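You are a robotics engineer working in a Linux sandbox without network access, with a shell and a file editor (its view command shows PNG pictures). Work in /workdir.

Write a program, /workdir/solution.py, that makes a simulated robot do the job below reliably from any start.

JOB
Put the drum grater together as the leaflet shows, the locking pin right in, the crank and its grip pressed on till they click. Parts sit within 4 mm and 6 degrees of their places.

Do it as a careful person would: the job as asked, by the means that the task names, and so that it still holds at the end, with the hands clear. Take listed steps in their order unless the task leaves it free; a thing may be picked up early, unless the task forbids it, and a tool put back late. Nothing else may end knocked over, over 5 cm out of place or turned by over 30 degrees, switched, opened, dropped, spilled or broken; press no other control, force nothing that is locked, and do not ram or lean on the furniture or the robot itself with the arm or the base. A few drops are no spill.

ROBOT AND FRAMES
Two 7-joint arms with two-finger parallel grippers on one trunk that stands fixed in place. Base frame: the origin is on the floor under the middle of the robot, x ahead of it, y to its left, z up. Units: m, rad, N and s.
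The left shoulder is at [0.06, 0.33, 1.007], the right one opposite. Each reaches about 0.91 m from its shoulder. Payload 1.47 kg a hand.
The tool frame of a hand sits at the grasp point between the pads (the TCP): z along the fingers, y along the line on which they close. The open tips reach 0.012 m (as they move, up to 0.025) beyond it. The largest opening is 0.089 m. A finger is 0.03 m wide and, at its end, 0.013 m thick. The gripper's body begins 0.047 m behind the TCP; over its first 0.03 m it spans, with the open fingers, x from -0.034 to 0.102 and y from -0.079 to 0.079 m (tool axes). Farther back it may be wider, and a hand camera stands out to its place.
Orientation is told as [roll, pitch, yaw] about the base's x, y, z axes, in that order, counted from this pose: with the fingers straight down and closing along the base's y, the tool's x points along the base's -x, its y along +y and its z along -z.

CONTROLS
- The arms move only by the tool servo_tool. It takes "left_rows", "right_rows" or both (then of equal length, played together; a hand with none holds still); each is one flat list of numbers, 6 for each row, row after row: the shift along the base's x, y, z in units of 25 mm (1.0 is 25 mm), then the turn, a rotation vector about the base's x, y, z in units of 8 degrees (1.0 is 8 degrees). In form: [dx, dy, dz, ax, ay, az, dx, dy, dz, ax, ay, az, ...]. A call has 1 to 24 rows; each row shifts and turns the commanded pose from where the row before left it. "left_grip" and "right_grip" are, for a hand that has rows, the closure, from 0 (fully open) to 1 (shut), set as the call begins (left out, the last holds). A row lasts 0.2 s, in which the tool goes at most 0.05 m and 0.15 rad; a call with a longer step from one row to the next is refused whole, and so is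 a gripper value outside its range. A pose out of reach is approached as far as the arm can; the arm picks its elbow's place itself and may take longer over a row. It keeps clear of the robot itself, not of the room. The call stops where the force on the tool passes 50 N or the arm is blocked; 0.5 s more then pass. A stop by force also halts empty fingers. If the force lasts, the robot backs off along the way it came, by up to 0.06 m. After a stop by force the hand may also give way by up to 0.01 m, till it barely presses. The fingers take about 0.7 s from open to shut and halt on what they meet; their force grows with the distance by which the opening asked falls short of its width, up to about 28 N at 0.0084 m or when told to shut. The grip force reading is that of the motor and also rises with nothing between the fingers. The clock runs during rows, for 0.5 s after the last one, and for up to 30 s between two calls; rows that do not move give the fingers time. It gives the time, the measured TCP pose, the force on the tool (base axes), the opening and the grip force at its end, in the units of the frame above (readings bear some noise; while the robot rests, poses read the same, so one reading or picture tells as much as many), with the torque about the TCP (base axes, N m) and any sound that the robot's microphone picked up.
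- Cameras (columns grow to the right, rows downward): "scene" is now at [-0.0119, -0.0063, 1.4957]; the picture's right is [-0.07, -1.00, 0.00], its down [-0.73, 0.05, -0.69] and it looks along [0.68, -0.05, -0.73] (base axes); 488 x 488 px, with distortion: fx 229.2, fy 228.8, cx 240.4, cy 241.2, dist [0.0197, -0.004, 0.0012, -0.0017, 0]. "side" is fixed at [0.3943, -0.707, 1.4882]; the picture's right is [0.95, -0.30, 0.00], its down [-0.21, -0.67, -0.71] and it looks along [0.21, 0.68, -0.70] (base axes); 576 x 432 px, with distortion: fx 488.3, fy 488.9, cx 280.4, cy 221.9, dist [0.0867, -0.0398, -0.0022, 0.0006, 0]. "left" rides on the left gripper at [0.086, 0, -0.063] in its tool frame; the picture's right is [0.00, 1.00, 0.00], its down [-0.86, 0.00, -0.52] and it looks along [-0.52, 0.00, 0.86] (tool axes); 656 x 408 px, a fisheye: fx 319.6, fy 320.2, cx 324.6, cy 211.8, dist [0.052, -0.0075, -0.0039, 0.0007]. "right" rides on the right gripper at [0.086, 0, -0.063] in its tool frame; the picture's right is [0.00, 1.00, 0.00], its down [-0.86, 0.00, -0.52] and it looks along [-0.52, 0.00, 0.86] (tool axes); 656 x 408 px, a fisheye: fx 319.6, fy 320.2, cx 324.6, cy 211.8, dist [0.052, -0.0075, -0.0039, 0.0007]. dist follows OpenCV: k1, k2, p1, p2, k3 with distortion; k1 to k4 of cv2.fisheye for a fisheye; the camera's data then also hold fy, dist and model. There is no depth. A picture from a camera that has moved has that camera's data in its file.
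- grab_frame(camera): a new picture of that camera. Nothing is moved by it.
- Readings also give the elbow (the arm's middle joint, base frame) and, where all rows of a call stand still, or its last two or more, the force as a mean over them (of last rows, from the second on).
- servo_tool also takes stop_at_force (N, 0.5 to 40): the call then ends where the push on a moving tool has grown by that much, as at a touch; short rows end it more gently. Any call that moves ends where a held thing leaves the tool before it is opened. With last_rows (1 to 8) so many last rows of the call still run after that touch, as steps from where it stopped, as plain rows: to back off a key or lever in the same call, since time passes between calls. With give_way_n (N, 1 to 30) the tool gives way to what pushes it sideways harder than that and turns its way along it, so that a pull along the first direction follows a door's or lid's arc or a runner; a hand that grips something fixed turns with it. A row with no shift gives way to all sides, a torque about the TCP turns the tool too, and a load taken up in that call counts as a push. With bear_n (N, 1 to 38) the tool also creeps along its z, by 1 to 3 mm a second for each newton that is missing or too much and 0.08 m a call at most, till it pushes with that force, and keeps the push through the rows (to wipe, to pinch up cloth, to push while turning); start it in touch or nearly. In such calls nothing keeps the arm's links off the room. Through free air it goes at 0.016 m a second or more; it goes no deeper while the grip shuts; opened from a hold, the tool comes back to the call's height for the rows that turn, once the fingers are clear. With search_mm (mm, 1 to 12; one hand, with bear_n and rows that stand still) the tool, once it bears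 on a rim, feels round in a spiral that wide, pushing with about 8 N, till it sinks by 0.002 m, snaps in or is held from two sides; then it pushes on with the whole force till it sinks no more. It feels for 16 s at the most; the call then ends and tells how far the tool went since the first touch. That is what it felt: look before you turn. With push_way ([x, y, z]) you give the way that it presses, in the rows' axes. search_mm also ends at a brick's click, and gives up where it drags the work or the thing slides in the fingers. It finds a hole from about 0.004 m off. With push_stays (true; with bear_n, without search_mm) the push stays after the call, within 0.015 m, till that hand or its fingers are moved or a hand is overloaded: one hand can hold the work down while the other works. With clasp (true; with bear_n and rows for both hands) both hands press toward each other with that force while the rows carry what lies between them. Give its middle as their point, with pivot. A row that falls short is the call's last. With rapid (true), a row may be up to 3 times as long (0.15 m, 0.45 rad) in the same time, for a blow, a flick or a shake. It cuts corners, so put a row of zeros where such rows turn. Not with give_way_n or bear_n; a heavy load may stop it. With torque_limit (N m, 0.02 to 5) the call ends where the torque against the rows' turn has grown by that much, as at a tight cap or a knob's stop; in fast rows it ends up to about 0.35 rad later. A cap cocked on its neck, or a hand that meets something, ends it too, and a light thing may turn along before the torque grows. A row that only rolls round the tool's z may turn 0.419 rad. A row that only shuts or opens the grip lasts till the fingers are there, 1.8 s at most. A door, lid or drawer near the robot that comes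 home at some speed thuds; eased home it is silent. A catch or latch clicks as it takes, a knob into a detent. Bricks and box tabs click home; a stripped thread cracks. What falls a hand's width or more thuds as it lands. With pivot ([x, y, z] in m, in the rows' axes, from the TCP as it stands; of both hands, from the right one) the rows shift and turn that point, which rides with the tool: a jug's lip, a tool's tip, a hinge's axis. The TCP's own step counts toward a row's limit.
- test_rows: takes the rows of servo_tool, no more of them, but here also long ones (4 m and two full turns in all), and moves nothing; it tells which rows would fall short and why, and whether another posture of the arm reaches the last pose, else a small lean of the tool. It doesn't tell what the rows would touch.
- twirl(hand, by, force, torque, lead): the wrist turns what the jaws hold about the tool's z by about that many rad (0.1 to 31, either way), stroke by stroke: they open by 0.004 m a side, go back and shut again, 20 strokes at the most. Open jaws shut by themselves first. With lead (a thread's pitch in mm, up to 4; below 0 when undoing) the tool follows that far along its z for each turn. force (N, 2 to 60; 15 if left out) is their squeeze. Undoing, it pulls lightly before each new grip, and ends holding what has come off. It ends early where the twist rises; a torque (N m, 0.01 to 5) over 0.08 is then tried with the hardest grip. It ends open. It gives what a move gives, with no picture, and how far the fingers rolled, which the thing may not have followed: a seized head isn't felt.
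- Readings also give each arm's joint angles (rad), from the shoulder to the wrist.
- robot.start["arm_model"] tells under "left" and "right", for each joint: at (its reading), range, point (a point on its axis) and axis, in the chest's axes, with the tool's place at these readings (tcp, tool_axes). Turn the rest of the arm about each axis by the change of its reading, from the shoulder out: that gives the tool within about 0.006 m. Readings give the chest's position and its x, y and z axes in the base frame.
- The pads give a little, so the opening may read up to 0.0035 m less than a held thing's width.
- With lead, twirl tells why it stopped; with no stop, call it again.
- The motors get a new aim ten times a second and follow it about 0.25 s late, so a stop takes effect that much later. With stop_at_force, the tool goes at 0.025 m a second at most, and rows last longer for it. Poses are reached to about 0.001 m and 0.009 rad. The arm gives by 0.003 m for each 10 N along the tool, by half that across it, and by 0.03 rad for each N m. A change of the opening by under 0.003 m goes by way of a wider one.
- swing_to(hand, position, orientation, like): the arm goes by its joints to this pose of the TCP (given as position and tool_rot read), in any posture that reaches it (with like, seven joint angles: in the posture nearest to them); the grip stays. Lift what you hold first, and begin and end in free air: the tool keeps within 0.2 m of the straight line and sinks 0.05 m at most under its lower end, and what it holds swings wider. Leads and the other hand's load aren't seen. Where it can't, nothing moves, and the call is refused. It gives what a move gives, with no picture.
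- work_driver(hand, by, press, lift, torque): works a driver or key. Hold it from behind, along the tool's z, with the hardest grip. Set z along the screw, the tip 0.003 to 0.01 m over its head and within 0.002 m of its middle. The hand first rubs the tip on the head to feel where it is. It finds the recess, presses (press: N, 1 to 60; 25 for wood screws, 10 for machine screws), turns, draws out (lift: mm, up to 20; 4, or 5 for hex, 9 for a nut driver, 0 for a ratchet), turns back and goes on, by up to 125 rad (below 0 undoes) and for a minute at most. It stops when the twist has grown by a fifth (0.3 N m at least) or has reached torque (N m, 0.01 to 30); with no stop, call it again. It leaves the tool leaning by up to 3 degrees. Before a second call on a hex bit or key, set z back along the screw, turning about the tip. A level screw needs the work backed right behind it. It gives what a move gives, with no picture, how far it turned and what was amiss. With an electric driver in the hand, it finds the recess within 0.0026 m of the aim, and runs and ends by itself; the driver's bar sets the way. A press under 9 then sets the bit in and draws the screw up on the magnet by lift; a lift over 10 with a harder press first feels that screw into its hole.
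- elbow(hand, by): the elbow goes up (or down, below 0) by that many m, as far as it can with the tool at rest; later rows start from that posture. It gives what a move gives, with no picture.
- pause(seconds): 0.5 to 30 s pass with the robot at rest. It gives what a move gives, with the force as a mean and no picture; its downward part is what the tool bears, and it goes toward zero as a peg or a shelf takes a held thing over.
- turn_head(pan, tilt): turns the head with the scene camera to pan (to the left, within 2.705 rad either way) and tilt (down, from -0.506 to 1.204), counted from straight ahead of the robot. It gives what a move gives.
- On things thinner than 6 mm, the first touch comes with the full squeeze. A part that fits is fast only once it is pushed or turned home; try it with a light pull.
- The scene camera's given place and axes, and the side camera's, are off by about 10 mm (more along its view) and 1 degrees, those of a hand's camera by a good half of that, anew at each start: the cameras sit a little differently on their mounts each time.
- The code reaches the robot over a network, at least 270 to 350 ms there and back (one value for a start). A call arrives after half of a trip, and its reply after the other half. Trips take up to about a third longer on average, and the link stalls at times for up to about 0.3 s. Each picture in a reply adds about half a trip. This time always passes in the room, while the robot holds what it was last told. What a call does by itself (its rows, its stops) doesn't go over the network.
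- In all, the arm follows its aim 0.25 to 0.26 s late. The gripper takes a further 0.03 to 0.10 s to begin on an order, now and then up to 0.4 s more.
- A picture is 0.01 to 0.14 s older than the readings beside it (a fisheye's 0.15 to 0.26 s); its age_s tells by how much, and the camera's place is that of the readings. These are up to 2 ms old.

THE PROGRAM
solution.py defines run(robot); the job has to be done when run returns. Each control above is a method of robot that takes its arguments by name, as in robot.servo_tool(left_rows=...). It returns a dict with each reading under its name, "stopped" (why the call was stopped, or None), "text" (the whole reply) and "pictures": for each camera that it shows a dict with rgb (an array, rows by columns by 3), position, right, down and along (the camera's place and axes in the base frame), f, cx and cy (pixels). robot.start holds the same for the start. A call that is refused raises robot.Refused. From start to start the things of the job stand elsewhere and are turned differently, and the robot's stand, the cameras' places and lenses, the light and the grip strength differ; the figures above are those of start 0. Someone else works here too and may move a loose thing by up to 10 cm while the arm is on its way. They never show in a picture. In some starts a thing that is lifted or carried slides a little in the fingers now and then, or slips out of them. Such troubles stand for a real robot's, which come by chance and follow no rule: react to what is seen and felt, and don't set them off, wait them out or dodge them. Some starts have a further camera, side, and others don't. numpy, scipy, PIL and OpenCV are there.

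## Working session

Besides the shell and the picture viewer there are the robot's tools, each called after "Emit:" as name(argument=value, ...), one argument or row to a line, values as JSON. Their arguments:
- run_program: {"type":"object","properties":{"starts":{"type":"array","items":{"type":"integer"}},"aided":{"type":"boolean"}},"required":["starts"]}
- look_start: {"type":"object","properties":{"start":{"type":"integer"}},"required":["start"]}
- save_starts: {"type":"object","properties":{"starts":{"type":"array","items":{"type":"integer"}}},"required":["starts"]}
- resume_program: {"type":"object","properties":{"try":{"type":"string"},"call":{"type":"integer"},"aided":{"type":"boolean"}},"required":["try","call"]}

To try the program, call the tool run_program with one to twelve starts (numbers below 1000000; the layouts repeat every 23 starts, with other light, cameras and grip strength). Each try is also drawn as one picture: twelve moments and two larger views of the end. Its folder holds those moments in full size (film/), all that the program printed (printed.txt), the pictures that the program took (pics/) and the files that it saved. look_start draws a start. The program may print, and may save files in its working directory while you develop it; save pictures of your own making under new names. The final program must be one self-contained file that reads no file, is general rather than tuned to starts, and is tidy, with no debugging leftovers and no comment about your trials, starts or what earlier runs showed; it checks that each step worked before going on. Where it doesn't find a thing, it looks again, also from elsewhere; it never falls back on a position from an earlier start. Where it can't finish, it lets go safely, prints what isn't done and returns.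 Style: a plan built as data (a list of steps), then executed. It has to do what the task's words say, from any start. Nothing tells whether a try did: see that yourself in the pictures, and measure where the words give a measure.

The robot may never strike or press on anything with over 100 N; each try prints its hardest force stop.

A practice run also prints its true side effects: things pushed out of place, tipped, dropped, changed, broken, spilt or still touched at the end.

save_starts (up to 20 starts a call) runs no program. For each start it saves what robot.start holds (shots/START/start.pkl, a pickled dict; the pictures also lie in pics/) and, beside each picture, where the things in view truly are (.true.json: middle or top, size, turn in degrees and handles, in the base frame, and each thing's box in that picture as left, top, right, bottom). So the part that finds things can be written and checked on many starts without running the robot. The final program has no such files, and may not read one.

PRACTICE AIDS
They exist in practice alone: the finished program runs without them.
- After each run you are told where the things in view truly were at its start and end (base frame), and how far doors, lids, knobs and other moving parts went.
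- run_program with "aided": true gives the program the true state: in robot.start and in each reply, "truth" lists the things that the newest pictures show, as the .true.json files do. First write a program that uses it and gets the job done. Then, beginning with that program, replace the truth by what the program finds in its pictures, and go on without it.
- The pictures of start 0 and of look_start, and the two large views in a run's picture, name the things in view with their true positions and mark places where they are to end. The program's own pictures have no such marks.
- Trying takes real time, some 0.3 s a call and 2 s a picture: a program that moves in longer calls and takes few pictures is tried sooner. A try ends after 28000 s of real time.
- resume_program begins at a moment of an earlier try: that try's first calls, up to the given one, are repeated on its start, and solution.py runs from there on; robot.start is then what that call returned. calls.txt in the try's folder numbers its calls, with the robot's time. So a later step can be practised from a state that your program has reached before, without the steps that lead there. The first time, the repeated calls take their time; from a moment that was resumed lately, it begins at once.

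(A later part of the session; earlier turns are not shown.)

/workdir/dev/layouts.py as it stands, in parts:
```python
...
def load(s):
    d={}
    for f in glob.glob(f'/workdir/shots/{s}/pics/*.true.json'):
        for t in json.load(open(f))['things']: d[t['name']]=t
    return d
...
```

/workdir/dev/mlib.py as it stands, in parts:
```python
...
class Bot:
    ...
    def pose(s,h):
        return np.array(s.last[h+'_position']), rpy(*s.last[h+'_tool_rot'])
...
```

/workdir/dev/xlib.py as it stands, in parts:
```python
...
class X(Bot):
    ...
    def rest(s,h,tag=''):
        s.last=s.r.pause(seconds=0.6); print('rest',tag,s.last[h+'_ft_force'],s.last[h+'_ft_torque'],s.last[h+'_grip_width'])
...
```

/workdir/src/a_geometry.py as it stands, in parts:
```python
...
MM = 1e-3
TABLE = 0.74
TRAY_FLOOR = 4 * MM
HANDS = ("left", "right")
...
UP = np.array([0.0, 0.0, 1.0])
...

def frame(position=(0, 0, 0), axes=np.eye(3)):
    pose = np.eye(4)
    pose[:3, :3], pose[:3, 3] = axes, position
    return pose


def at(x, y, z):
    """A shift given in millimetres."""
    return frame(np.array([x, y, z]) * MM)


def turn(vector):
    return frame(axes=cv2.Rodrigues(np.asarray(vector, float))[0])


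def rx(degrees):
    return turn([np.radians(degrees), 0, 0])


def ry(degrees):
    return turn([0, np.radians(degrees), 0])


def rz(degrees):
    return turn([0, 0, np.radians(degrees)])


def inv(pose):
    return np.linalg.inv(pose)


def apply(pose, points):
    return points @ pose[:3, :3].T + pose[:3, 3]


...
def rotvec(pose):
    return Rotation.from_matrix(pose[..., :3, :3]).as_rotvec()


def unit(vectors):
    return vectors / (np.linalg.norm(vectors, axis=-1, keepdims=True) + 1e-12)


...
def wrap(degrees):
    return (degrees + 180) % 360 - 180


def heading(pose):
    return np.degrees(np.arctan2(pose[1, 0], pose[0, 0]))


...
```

```bash
cd /workdir/src && cat > b_shapes.py <<'E'
# ------------------------------------------------------------------ shapes

def loft(rings, place=np.eye(4), arc=5):
    """Rings stacked along z: (z, radius) or (z, half x, half y, corner radius)."""
    stack = []
    for z, *size in rings:
        a, b, r = size * 3 if len(size) == 1 else size
        steps = np.arange(8) / 8 if len(size) == 1 else np.linspace(0, 1, arc + 1)
        ring = []
        for quarter, (sx, sy) in enumerate(((1, 1), (-1, 1), (-1, -1), (1, -1))):
            t = (quarter + steps) * np.pi / 2
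            ring.append(np.c_[sx * (a - r) + r * np.cos(t), sy * (b - r) + r * np.sin(t), z + 0 * t])
        stack.append(np.vstack(ring))
    return apply(place, np.array(stack) * MM)


def square(rings, place=np.eye(4)):
    return loft([(z, half, half, 0) for z, half in rings], place, arc=0)


def lathe(rings, z=0):
    """A round body along x."""
    return loft(rings, at(0, 0, z) @ ry(90))


def hidden(eye, points, triangles):
    """Which points lie behind one of the triangles, seen from the eye."""
    corners, rays = (triangles - eye).astype(np.float32), (points - eye).astype(np.float32)
    normals = np.cross(corners[:, 1] - corners[:, 0], corners[:, 2] - corners[:, 0])
    depth = np.sum(normals * corners[:, 0], 1)
    corners, normals, depth = corners[depth < 0], normals[depth < 0], depth[depth < 0]
    behind = (rays - MM * unit(rays)).astype(np.float32) @ normals.T < depth
    for a, b in ((0, 1), (1, 2), (2, 0)):
        behind &= rays @ np.cross(corners[:, a], corners[:, b]).T <= 0
    return behind.any(1)


class Shape:
    """A part's surface: edge samples for the cameras, a cloud for clearance."""

    def __init__(self, *lofts, step=2.5 * MM, clear=False):
        edges, triangles = [], []
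        for here in lofts:
            beside = np.roll(here, -1, 1)
            normal = unit(np.cross(beside[1:] - here[:-1], here[1:] - beside[:-1]))
            edges.append(np.stack([here[1:-1], beside[1:-1], normal[:-1], normal[1:]], 2))
            edges.append(np.stack([here[:-1], here[1:], np.roll(normal, 1, 1), normal], 2))
            triangles.append(np.stack([here[:-1], beside[:-1], beside[1:]], 2))
            triangles.append(np.stack([here[:-1], beside[1:], here[1:]], 2))
        edges = np.vstack([e.reshape(-1, 4, 3) for e in edges])
        size = np.linalg.norm(edges[:, 1] - edges[:, 0], axis=1)
        count = np.where(size > 0.2 * MM, np.ceil(size / step), 0).astype(int)
        i = np.repeat(np.arange(len(edges)), count)
        along = (np.arange(len(i)) - (np.cumsum(count) - count)[i] + 0.5) / count[i]
        self.points = edges[i, 0] + (edges[i, 1] - edges[i, 0]) * along[:, None]
        self.tangents = unit(edges[i, 1] - edges[i, 0])
        self.faces = edges[i, 2:]
        self.weights = size[i] / count[i] / step
        self.sharp = np.sum(self.faces[:, 0] * self.faces[:, 1], 1) < 0.87
        self.clear = clear

        triangles = np.vstack([t.reshape(-1, 3, 3) for t in triangles])
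        area = np.linalg.norm(np.cross(*(triangles[:, 1:] - triangles[:, :1]).swapaxes(0, 1)), axis=1)
        self.triangles = triangles[area > 0.3 * MM ** 2]
        dice = np.random.default_rng(0)
        spots = np.einsum("nk,nkd->nd", dice.dirichlet([1, 1, 1], 6000),
                          triangles[dice.choice(len(area), 6000, p=area / area.sum())])
        spots = np.vstack([self.points[self.sharp], spots])
        self.cloud = spots[np.unique(np.round(spots / (2 * step)), axis=0, return_index=True)[1]]
        self.middle = (self.points.min(0) + self.points.max(0)) / 2
        self.radius = np.linalg.norm(self.points - self.middle, axis=1).max()

    def outline(self, eye):
        """Indices of the edge samples that show from the eye (in the part's frame)."""
        facing = np.einsum("nkd,nd->nk", self.faces, eye - self.points) > 0
        i = np.flatnonzero((facing[:, 0] != facing[:, 1]) | (self.sharp & (facing[:, 0] | self.clear)))
        if self.clear:
            return i
        return i[~hidden(eye, self.points[i] + 0.3 * MM * unit(self.faces[i].sum(1)), self.triangles)]


def cross_holes(half, z, radius):
    return [loft([(half + 0.05, radius + 0.1), (half + 0.05, radius), (half - 3, radius)],
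                 at(0, 0, z) @ rx(side)) for side in (-90, 90)]


SHAPES = {
    "tray": Shape(
        loft([(0, 127, 167, 17), (12, 130, 170, 20), (12, 127, 167, 17), (4, 124, 164, 14), (4, 0, 0, 0)]),
        step=5 * MM),
    "foot": Shape(
        loft([(0, 100, 65.5, 24), (12, 100, 65.5, 24), (16, 97, 62.5, 21), (16, 0, 0, 0)]),
        square([(16.1, 26.4), (16.1, 26.3), (44, 23), (44, 18), (40.6, 15.6), (16, 15.6)], at(24, 0, 0)),
        loft([(16, 31.5, 58, 19), (20, 31.5, 58, 19), (20, 29, 55.5, 16.5), (16, 29, 55.5, 16.5)], at(-58, 0, 0)),
        step=3.5 * MM),
    "tub": Shape(
        loft([(0, 0, 0, 0), (0, 26.4, 52.6, 13), (50, 28.3, 54.5, 14), (50, 26.2, 52.4, 12), (2, 24.4, 50.6, 11)]),
        clear=True),
    "column": Shape(
        square([(0, 0), (0, 15), (94, 15), (96, 13.3), (96, 0)]),
        *cross_holes(15, 79.5, 4.6)),
    "housing": Shape(
        square([(0, 0), (0, 20.5), (46, 20.5)]),
        lathe([(38, 24.4), (-41, 24.4), (-44, 26.9), (-44, 29.7), (41.2, 29.7), (44, 26.9), (44, 6.7), (38, 6.7)], 66.5),
        square([(82, 21.8), (120, 21.8), (120, 19.1), (82, 19.1)]),
        *cross_holes(20.5, 15.7, 4.2)),
    "pin": Shape(
        lathe([(-41, 0), (-41, 6), (-39.5, 7.6), (-5.5, 7.6), (-5.5, 4), (36.5, 4), (41, 1), (41, 0)])),
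    "drum": Shape(
        lathe([(34, 22), (-67.5, 22), (-67.5, 23.4), (34.5, 23.4), (37.7, 21.5), (37.7, 5.5), (65, 5.5),
               (67.5, 3.2), (67.5, 0)])),
    "crank": Shape(
        lathe([(-18, 6), (-22.8, 7.5), (-22.8, 11.7), (1, 11.7), (1, 0)], 31),
        lathe([(-10.5, 0), (-10.5, 11.7), (1, 11.7), (1, 3.7), (22, 3.7), (23, 2.7), (23, 0)], -31),
        loft([(-31, 5.4, 7, 0), (31, 5.4, 7, 0)], at(-4.8, 0, 0), arc=0)),
    "grip": Shape(
        lathe([(-15, 4.2), (-19, 5.7), (-19, 11.7), (16.5, 11.7), (19, 9.5), (19, 0)])),
    "hopper": Shape(
        loft([(0, 23, 23, 1), (0, 26.7, 26.5, 2), (14, 26.7, 26.5, 2), (34, 46.2, 29.2, 3), (34, 43, 26, 2),
              (14.3, 18.7, 18.7, 2), (12, 18.7, 18.7, 2)], arc=2)),
    "pusher": Shape(
        loft([(0, 0, 0, 0), (0, 17.5, 17.5, 2), (56, 17.5, 17.5, 2), (58, 15.5, 15.5, 2), (58, 0, 0, 0)], arc=2),
        loft([(58, 11.5), (78, 11.5), (82, 8), (82, 0)])),
}


E
cat > d_vision.py <<'E'
# ------------------------------------------------------------------ vision

class View:
    """One picture of a hand camera. mounts holds each camera's correction."""

    def __init__(self, picture, hand, tool_pose, opening, mounts):
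        self.hand, self.mounts, self.tool = hand, mounts, tool_pose
        self.focal = np.array([picture["f"], picture["fy"]])
        self.centre = np.array([picture["cx"], picture["cy"]])
        self.dist = np.array(picture["dist"][:4])
        axes = np.array([picture["right"], picture["down"], picture["along"]]).T
        self.told = frame(picture["position"], Rotation.from_matrix(axes).as_matrix())
        self.opening = opening
        rgb = np.asarray(picture["rgb"], np.float32)
        self.rgb = cv2.GaussianBlur(rgb, (0, 0), 0.7)
        self.tone = cv2.GaussianBlur(np.sqrt(rgb + 20) * 22, (0, 0), 0.7)
        self.remask()

    @property
    def camera(self):
        return self.told @ self.mounts[self.hand]

    @property
    def eye(self):
        return self.camera[:3, 3]

    def pixel(self, points):
        ray = apply(inv(self.camera), points)
        off = np.hypot(ray[..., 0], ray[..., 1]) + 1e-12
        theta = np.minimum(np.arctan2(off, ray[..., 2]), 1.5)
        bent = theta * np.polyval(np.r_[self.dist[::-1], 1], theta ** 2)
        return ray[..., :2] * (bent / off)[..., None] * self.focal + self.centre

    def remask(self):
        """Marks the pixels that show the room, not the fingers or the lens's rim."""
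        rows, columns = np.indices(self.rgb.shape[:2])
        free = np.hypot(columns - self.centre[0], rows - self.centre[1]) < 350
        free[:3] = free[-3:] = free[:, :3] = free[:, -3:] = False
        self.free = free.astype(np.uint8)
        for box in finger_boxes(self.opening):
            corners = np.array(list(itertools.product(*box.T)))
            hull = cv2.convexHull(self.pixel(apply(self.tool, corners)).astype(np.int32))
            cv2.fillConvexPoly(self.free, hull, 0)
            cv2.polylines(self.free, [hull], True, 0, 9)

    def shows(self, pixels):
        return sample(self.free, pixels, cv2.INTER_NEAREST) > 0

    def steps(self, pixels, normals, reach):
        """Offsets and heights of the strongest steps in tone along each normal."""
        offsets = np.arange(-reach - 1, reach + 1.01, 0.5)
        scan = pixels[:, None] + offsets[:, None] * normals[:, None]
        beside = normals[:, None, ::-1] * [1.5, -1.5]
        tone = sum(sample(self.tone, scan + side * beside, cv2.INTER_CUBIC) for side in (-1, 0, 1)) / 3
        slope = tone[:, 2:] - tone[:, :-2]
        grey = slope.mean(2)
        slope = np.sqrt(grey ** 2 + 2 * np.sum((slope - grey[..., None]) ** 2, 2))
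        before, here, after = slope[:, :-2], slope[:, 1:-1], slope[:, 2:]
        height = np.where((here > before) & (here >= after), here, 0)
        place = offsets[2:-2] + 0.25 * (before - after) / np.minimum(before - 2 * here + after, -1e-6)
        best = np.argsort(-height, 1)[:, :6]
        height = np.take_along_axis(height, best, 1)
        return np.where(height > 0, np.take_along_axis(place, best, 1), 0), height


def sample(image, pixels, how=cv2.INTER_LINEAR):
    grid = pixels.astype(np.float32)
    if grid.ndim == 2:
        return cv2.remap(image, grid[None], None, how)[0] if len(grid) else np.zeros((0,) + image.shape[2:])
    return cv2.remap(image, grid, None, how)


class Atlas:
    """What several views show of level edges, by place, height and direction."""
    WAYS = 8
    LAYER = TRAY_FLOOR

    def __init__(self, views, low, high, cell):
        self.low, self.cell = np.array(low), cell
        self.size = np.ceil((np.array(high) - low) / cell).astype(int)
        self.layers, self.sheets = {}, []
        for view in views:
            grain = (view.eye[2] - TABLE) / 330
            across = np.arange(-480, 480) * grain
            ground = np.stack(np.broadcast_arrays(view.eye[0] + across[:, None], view.eye[1] + across, TABLE), 2)
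            pixels = view.pixel(ground)
            tone = sample(view.tone, pixels)
            dx, dy = cv2.Sobel(tone, -1, 0, 1) / 8, cv2.Sobel(tone, -1, 1, 0) / 8
            xx, yy, xy = (dx * dx).mean(2), (dy * dy).mean(2), (dx * dy).mean(2)
            power = np.hypot(xx - yy, 2 * xy)
            edge = power / (power + 2.5 ** 2)
            way = np.arctan2(2 * xy, xx - yy)
            slant = np.hypot(across[:, None], across) / (330 * grain)
            trust = (cv2.erode(sample(view.free, pixels), np.ones((5, 5))) / (1 + slant ** 4)).astype(np.float32)
            spread = np.ones((int(2.2 * cell / grain) | 1,) * 2, np.uint8)
            maps = [cv2.dilate(edge * np.maximum(np.cos(way - 2 * np.pi * k / self.WAYS), 0).astype(np.float32) ** 2,
                               spread) for k in range(self.WAYS)]
            clutter = cv2.blur(sum(maps) / self.WAYS, (15, 15))
            maps = [np.maximum(m - clutter, 0) * trust for m in maps] + [trust]
            self.sheets.append((view, grain, [(m * 255).astype(np.uint8) for m in maps]))

    def flatten(self, view, grain, image, z):
        """A view's top-down image, resampled on the atlas's grid at height z."""
        scale = (view.eye[2] - TABLE) / max(view.eye[2] - z, 0.01) / grain
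        start = (self.low - view.eye[:2]) * scale + 480
        warp = np.array([[scale * self.cell, 0, start[1]], [0, scale * self.cell, start[0]]])
        return cv2.warpAffine(image, warp, tuple(self.size[::-1]), flags=cv2.INTER_LINEAR | cv2.WARP_INVERSE_MAP)

    def layer(self, level):
        if level not in self.layers:
            total = np.zeros((self.WAYS + 1, *self.size), np.float32)
            for view, grain, maps in self.sheets:
                for k, image in enumerate(maps):
                    total[k] += self.flatten(view, grain, image, TABLE + level * self.LAYER)
            self.layers[level] = (total[:-1] * 255 / (total[-1] + 100)).astype(np.uint8)
        return self.layers[level]

    def places(self):
        return self.low + np.stack(np.indices(self.size), 2) * self.cell

    def match(self, shape, rest, span, raised, allowed, count):
        """The best (score, pose) pairs for a shape that rests as given, turned by up to span."""
        i = shape.outline(apply(inv(rest), UP * 3))
        tangents = shape.tangents[i] @ rest[:3, :3].T
        weights = shape.weights[i] * (np.abs(tangents[:, 2]) < 0.5)
        points = apply(rest, shape.points[i])
        if shape.clear:
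            weights *= np.where(points[:, 2] > points[:, 2].max() / 2, 1, 0.2)
        chosen = np.searchsorted(np.cumsum(weights), (np.arange(71) + 0.5) / 71 * weights.sum())
        points, tangents = points[chosen], tangents[chosen]
        levels = np.round(points[:, 2] / self.LAYER).astype(int)
        pad = int(np.hypot(points[:, 0], points[:, 1]).max() / self.cell) + 2
        stack = {level: np.pad(np.where(raised, self.layer(level + 1), self.layer(level)),
                               ((0, 0), (pad, pad), (pad, pad))) for level in set(levels)}
        best, best_yaw = np.zeros(self.size, np.uint16), np.zeros(self.size)
        for yaw in np.linspace(0, span, int(np.radians(span) * max(pad, 14) / 1.6) + 1, endpoint=False):
            cells = np.round(apply(rz(yaw), points)[:, :2] / self.cell).astype(int) + pad
            ways = np.degrees(np.arctan2(tangents[:, 1], tangents[:, 0])) + yaw + 90
            ways = np.round(ways / 180 * self.WAYS).astype(int) % self.WAYS
            total = np.zeros(self.size, np.uint16)
            for level, way, (x, y) in zip(levels, ways, cells):
                total += stack[level][way, x:x + self.size[0], y:y + self.size[1]]
            best_yaw[total > best] = yaw
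            np.maximum(best, total, out=best)
        score, found = best / (255 * len(points)) * allowed, []
        for _ in range(count):
            x, y = np.unravel_index(score.argmax(), score.shape)
            place = np.r_[self.low + np.array([x, y]) * self.cell, TABLE + TRAY_FLOOR * raised[x, y]]
            found.append((score[x, y], frame(place) @ rz(best_yaw[x, y]) @ rest))
            near = max(5, pad // 2)
            score[max(x - near, 0):x + near, max(y - near, 0):y + near] = 0
        return found


@dataclass
class Guess:
    """A shape's pose being fitted. slack: its freedom (mm, degrees) along axes."""
    shape: Shape
    pose: np.ndarray
    views: list
    slack: tuple = (20, 20, 0.01, 0.01, 0.01, 20)
    axes: np.ndarray = field(default_factory=lambda: np.eye(3))
    covers: np.ndarray = field(default_factory=lambda: np.zeros((0, 3, 3)))
    score: float = 0
    seen: float = 0

    def visible(self, view):
        i = self.shape.outline(apply(inv(self.pose), view.eye))
        i = i[view.shows(view.pixel(apply(self.pose, self.shape.points[i])))]
        return i[~hidden(view.eye, apply(self.pose, self.shape.points[i]), self.covers)]


def fit(guesses, blurs=(3, 2, 1.3, 0.9), mounts=None):
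    """Pulls the shapes' edges onto the pictures' edges, and with mounts the cameras too."""
    units = np.r_[[MM] * 3, [np.radians(1)] * 3]
    count = 6 * len(guesses)
    slack = np.r_[np.ravel([g.slack for g in guesses]), [6, 6, 8, 0.7, 0.7, 0.7] * 2 if mounts else []]
    moved = np.zeros(len(slack))
    if mounts:
        moved[count:] = np.ravel([np.r_[mounts[h][:3, 3], rotvec(mounts[h])] / units for h in HANDS])
    shown = {}
    for turn_number, blur in enumerate(blurs):
        rows = []
        for n, guess in enumerate(guesses):
            middle = apply(guess.pose, guess.shape.middle)
            for view in guess.views:
                if turn_number % 3 == 0:
                    shown[n, view] = guess.visible(view)
                i = shown[n, view]
                if len(i) < 5:
                    continue
                points = apply(guess.pose, guess.shape.points[i])
                pixels = view.pixel(points)
                flow = (view.pixel(points + 1e-5 * np.eye(3)[:, None]) - pixels) / 1e-5
                along = np.einsum("dnk,nd->nk", flow, guess.shape.tangents[i] @ guess.pose[:3, :3].T)
                normals = unit(along)[:, ::-1] * [1, -1]
                pull = np.einsum("dnk,nk->nd", flow, normals)
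                slopes = np.zeros((len(i), len(slack)))
                slopes[:, 6 * n:6 * n + 6] = np.c_[pull @ guess.axes,
                                                   np.cross(points - middle, pull) @ guess.axes] * units
                if mounts:
                    k, axes = count + 6 * HANDS.index(view.hand), view.camera[:3, :3]
                    slopes[:, k:k + 6] = -np.c_[pull @ axes, np.cross(points - view.eye, pull) @ axes] * units
                weights = guess.shape.weights[i] * np.minimum(np.linalg.norm(along, axis=1) / 1200, 1)
                rows.append((slopes, *view.steps(pixels, normals, np.ceil(2.5 * blur) + 1), weights,
                             np.full(len(i), n)))
        if not rows:
            return
        slopes, offsets, heights, weights, owner = (np.concatenate(column) for column in zip(*rows))
        clearness = heights ** 2 / (heights ** 2 + 4 ** 2)
        change = np.zeros(len(slack))
        for _ in range(8):
            belief = clearness * np.exp(-0.5 * ((offsets - (slopes @ change)[:, None]) / blur) ** 2)
            share = belief / (belief.sum(1, keepdims=True) + 0.15) * weights[:, None] / 10
            change = np.linalg.solve(slopes.T @ (slopes * share.sum(1)[:, None]) + np.diag(slack ** -2.0),
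                                     slopes.T @ (share * offsets).sum(1) - moved / slack ** 2)
        moved += change
        for n, guess in enumerate(guesses):
            step = change[6 * n:6 * n + 6] * units
            middle = apply(guess.pose, guess.shape.middle)
            guess.pose = frame(middle + guess.axes @ step[:3]) @ turn(guess.axes @ step[3:]) @ frame(-middle) @ guess.pose
            guess.seen = weights[owner == n].sum()
            guess.score = (weights * belief.max(1))[owner == n].sum() / (guess.seen + 5)
        for k, hand in enumerate(HANDS if mounts else ()):
            step = change[count + 6 * k:count + 6 * k + 6] * units
            mounts[hand] = mounts[hand] @ frame(step[:3]) @ turn(step[3:])


E
cat > c_hand.py <<'E'
# -------------------------------------------------------------------- hand

OPEN = 0.089
CAMERA = at(86, 0, -63)


def tip_depth(opening):
    """How far the fingertips reach beyond the grasp point."""
    return np.sqrt(0.055 ** 2 - (opening / 2 - 0.009) ** 2) - 0.0314


def finger_boxes(opening):
    """Both fingers as (low corner, high corner) boxes in the tool frame."""
    tip, pad = tip_depth(opening) / MM, opening / 2 / MM
    boxes = np.array([[(-15, pad, tip - 40), (15, pad + 13, tip)],
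                      [(-17, pad, tip - 52), (17, pad + 24, tip - 32)],
                      [(-17, pad, tip - 75), (17, pad + 35, tip - 44)]]) * MM
    return np.concatenate([boxes, np.sort(boxes * [1, -1, 1], axis=1)])


E
cat > ../dev/vis.py <<'E'
import sys,pickle,glob,time
for f in sorted(glob.glob('/workdir/src/[a-e]_*.py')): exec(compile(open(f).read(),f,'exec'))
np.set_printoptions(precision=2,suppress=True,linewidth=170)
def loadlog(s): return pickle.load(open(glob.glob(f'/workdir/runs/0[12][90]_start{s}/log.pkl')[0],'rb'))
def truths(L):
    T={t['name']:t for l in L for t in l['truth']}; X={}
    for name,t in T.items():
        n=name.split()[-1]; c=np.array(t['centre'])
        if n=='pin': X[n]=frame(c)@rz(t['yaw']+90)
        elif n=='drum': X[n]=frame(c)@rz(T['drum tray']['yaw'])
        elif n=='grip': X[n]=frame(c)@rz(T['crank tray']['yaw'])
        elif n=='crank': X[n]=frame(c)@rz(t['yaw']-90)@rx(90)
        elif n=='tray': X[name]=frame([c[0],c[1],0.74])@rz(t['yaw'])
        elif n in SHAPES: X[n]=frame([c[0],c[1],t['foot_top_z'][0]])@rz(t['yaw'])
    return X
def getviews(L):
    M={h:np.eye(4) for h in HANDS}
    return M,[View(l['pic'],l['hand'],l['tool'],l['w'],M) for l in L]
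def shp(n): return SHAPES[n.split()[-1]]
def overlay(v,items,Z=2,mask=True):
    im=cv2.resize((255*(v.rgb/255)**.75).astype(np.uint8),None,fx=Z,fy=Z,interpolation=cv2.INTER_CUBIC)
    if mask: im[cv2.resize(v.free,None,fx=Z,fy=Z,interpolation=cv2.INTER_NEAREST)==0,1]//=2
    for s,X in items:
        i=Guess(s,X,[]).visible(v)
        for a in (v.pixel(apply(X,s.points[i]))+.5)*Z-.5: cv2.circle(im,tuple(np.round(a*8).astype(int)),6,(0,255,0),-1,cv2.LINE_AA,3)
    return im
def save(im,n='a'): cv2.imwrite(f'/workdir/pics/{n}.png',im[:,:,::-1])
E
cd /workdir; cat > dev/t1.py <<'E'
from vis import *
for s in (23,24,30):
    L=loadlog(s); M,V=getviews(L); X=truths(L); t=time.time()
    G=[Guess(shp(n),x,V) for n,x in X.items()]
    fit(G[:1]+G[-2:],(8,8,6,4,3),M); fit(G,(4,3,2,1.5,1,.9),M)
    print(s,time.time()-t,[np.r_[M[h][:3,3]*1e3,np.degrees(rotvec(M[h]))] for h in HANDS])
    for g,(n,x) in zip(G,X.items()): print('  ',n,(g.pose-x)[:3,3]*1e3,round(wrap(heading(g.pose)-heading(x)),1),round(g.score,2),round(g.seen))
for v in V: v.remask()
save(np.vstack([overlay(V[i],[(g.shape,g.pose) for g in G]) for i in (4,7)]))
E
cd dev && python3 t1.py
```

```text
23 8.103045225143433 [array([ 8.93, -2.2 ,  7.26,  0.69,  0.27,  0.35]), array([ 0.92,  0.66, -3.6 , -0.25, -0.13, -0.32])]
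   foot [ 0.55  0.28 -0.  ] 0.2 0.67 3306
   tub [ 1.08  0.04 -0.  ] -0.1 0.64 1082
   column [ 0.58  0.3  -0.  ] -0.8 0.69 794
   housing [ 0.69  1.14 -0.  ] 0.3 0.71 1496
   pin [ 1.31 -0.11 -0.  ] 0.8 0.74 351
   drum [-0.1   0.14  0.  ] 0.3 0.74 642
   hopper [ 0.7   0.12 -0.  ] -0.2 0.7 1174
   pusher [ 0.07 -0.32  0.  ] -1.9 0.58 573
   crank [ 0.07  0.77 -0.  ] -0.7 0.71 705
   grip [ 0.16 -0.49 -0.  ] 0.7 0.7 262
   crank tray [0.22 1.03 0.  ] -0.4 0.64 1820
   drum tray [ 0.69 -0.55  0.  ] 0.4 0.65 1879
24 8.020341873168945 [array([-6.71,  1.01,  1.2 ,  0.21, -0.27, -0.1 ]), array([ 0.12,  1.77,  6.45, -0.53,  0.34, -0.13])]
   foot [ 0.42  0.62 -0.  ] 0.2 0.65 3076
   tub [ 0.27 -0.37  0.  ] 0.4 0.57 1198
   column [ 0.49 -0.81 -0.  ] -1.2 0.66 477
   housing [ 0.17  0.17 -0.  ] -0.3 0.67 1906
   pin [ 0.84 -0.51 -0.  ] -1.0 0.68 376
   drum [0.44 0.14 0.  ] -0.6 0.65 761
   hopper [ 0.88  1.34 -0.  ] -0.1 0.68 942
   pusher [0.73 0.29 0.  ] 2.1 0.61 422
   crank [ 1.21  0.72 -0.  ] -0.0 0.76 372
   grip [ 0.98  1.4  -0.  ] 0.1 0.76 178
   drum tray [ 0.58 -1.11  0.  ] -0.5 0.6 2141
   crank tray [0.44 1.14 0.  ] 0.1 0.65 1381
30 6.9675612449646 [array([ 1.52, -1.65, -2.39,  0.24, -0.48, -0.06]), array([0.76, 3.17, 9.99, 0.36, 0.21, 0.42])]
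   foot [1.44 0.89 0.  ] -0.3 0.64 2784
   tub [0.69 0.44 0.  ] -0.0 0.49 1111
   column [ 1.28  0.3  -0.  ] 0.0 0.63 765
   housing [ 1.32  0.6  -0.  ] 0.5 0.69 1005
   pin [1.25 1.05 0.  ] 1.6 0.63 358
   drum [ 1.   -0.22  0.  ] -0.3 0.66 828
   hopper [1.3  0.81 0.  ] 0.4 0.74 1451
   pusher [0.82 0.33 0.  ] -0.0 0.63 838
   crank [ 1.57  1.06 -0.  ] -0.2 0.67 601
   grip [ 1.53  0.9  -0.  ] -0.0 0.75 155
   drum tray [ 1.52 -0.43 -0.  ] -0.2 0.65 2242
   crank tray [1.17 1.32 0.  ] -0.2 0.67 1437
```

View /workdir/pics/a.png

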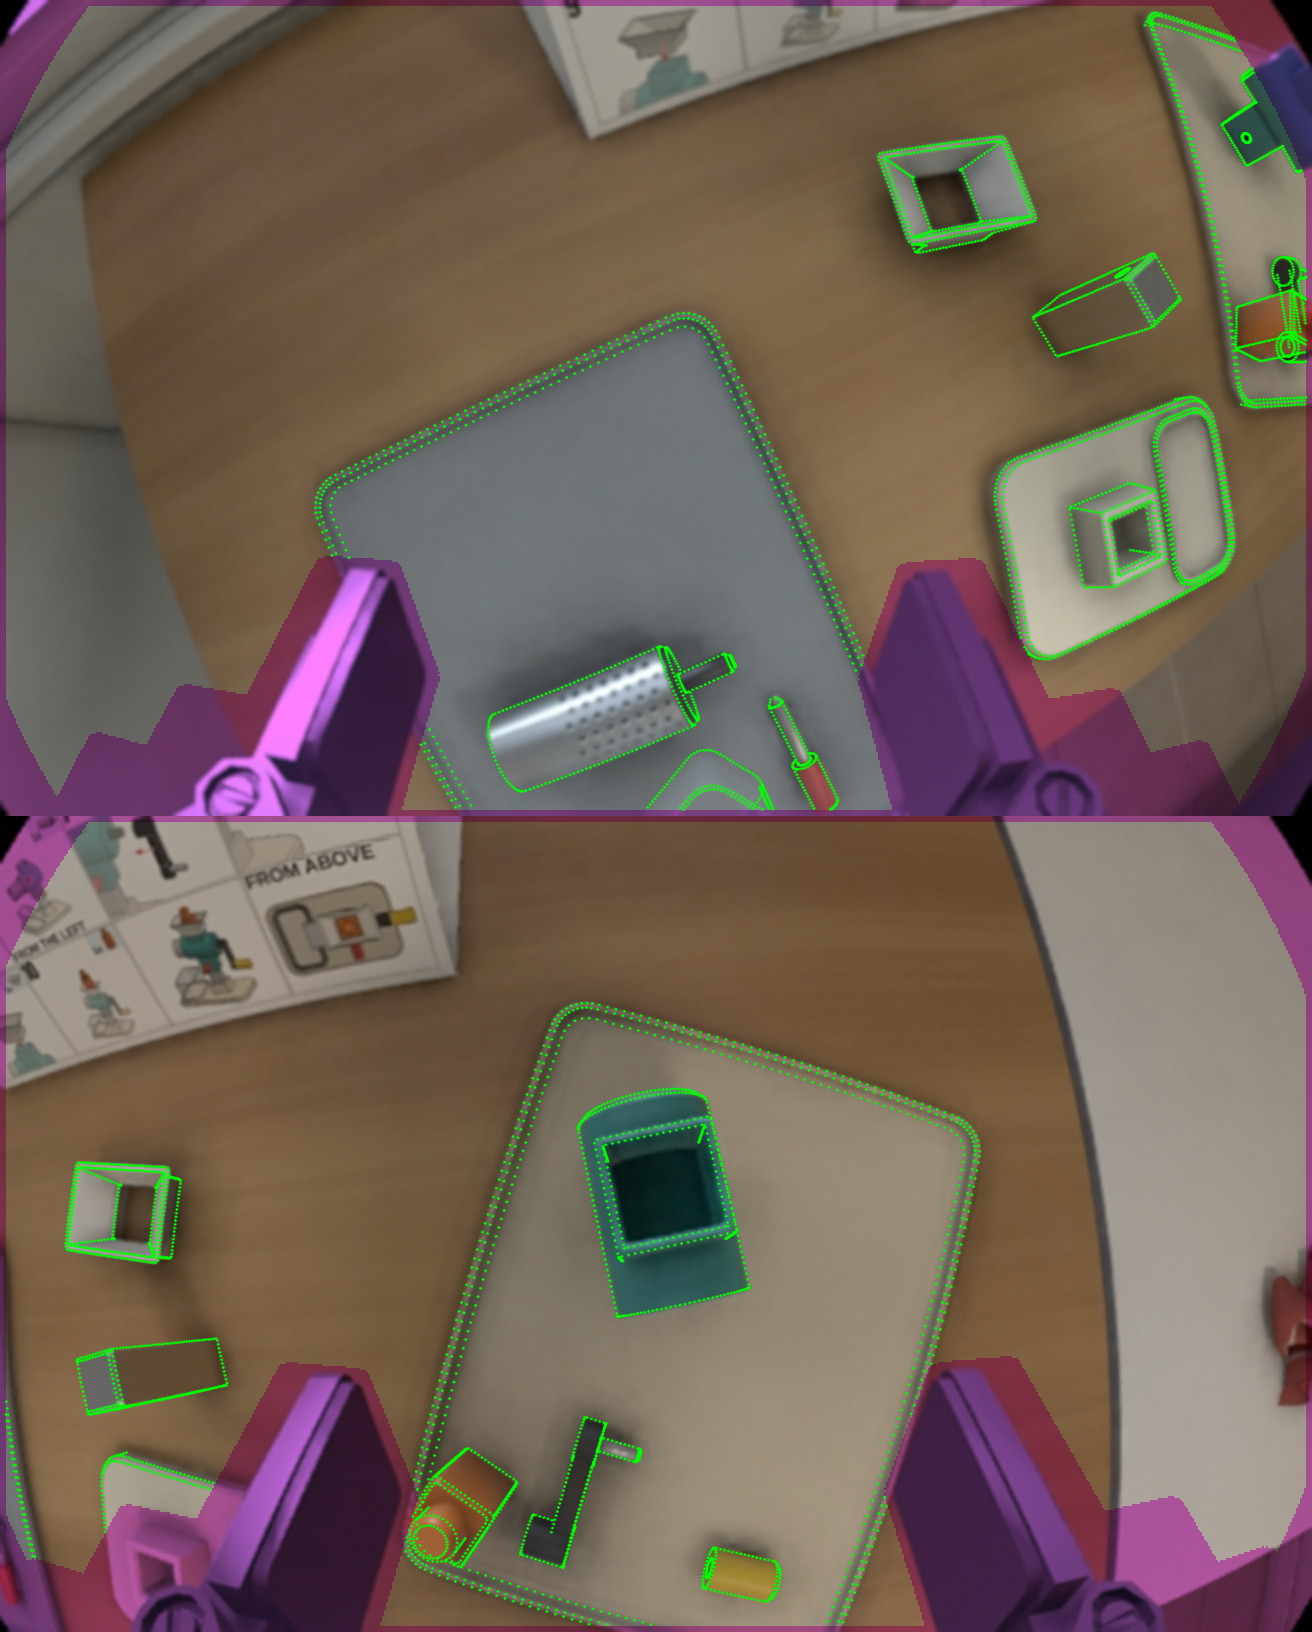

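```bash
cd /workdir; ls; ls src dev runs | head -100; wc -l src/*.py dev/*.py
```

```text
dev
dims.pkl
dims_1.pkl
dims_2.2.pkl
pics
runs
shots
solution.py
src
start0
tab.py
dev:
armblob.py
cam.py
dims.py
dims2.py
dims3.py
e1.py
e2.py
e3.py
e4.py
e5.py
e6.py
e7.py
e8.py
e9.py
geo.py
kin.py
layouts.py
mlib.py
models0.py
mont.py
ortho.py
rect.py
survey0.py
t1.py
vis.py
xlib.py
zoom.py

runs:
003_start0
004_start11
005_start11
006_start11
007_start11
008_start11
008_start12
008_start4
009_start11
010_start11
011_start11
012_start11
013_start10
013_start13
014_start11
015_start10
016_start10
017_start10
018_start0
019_start23
019_start24
019_start25
019_start26
019_start27
019_start28
019_start29
019_start30
019_start31
019_start32
019_start33
019_start34
020_start35
020_start36
020_start37
020_start38
020_start39
020_start40
020_start41
020_start42
020_start43
020_start44
020_start45

src:
a_geometry.py
b_shapes.py
c_hand.py
d_vision.py
  118 src/a_geometry.py
  126 src/b_shapes.py
   20 src/c_hand.py
  228 src/d_vision.py
    1 dev/armblob.py
   33 dev/cam.py
   73 dev/dims.py
    8 dev/dims2.py
   24 dev/dims3.py
    9 dev/e1.py
   32 dev/e2.py
   19 dev/e3.py
   15 dev/e4.py
   22 dev/e5.py
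   20 dev/e6.py
   40 dev/e7.py
   30 dev/e8.py
    7 dev/e9.py
   83 dev/geo.py
   26 dev/kin.py
   33 dev/layouts.py
   52 dev/mlib.py
   32 dev/models0.py
   16 dev/mont.py
   17 dev/ortho.py
   11 dev/rect.py
   24 dev/survey0.py
    9 dev/t1.py
   27 dev/vis.py
   38 dev/xlib.py
   15 dev/zoom.py
 1208 total
```

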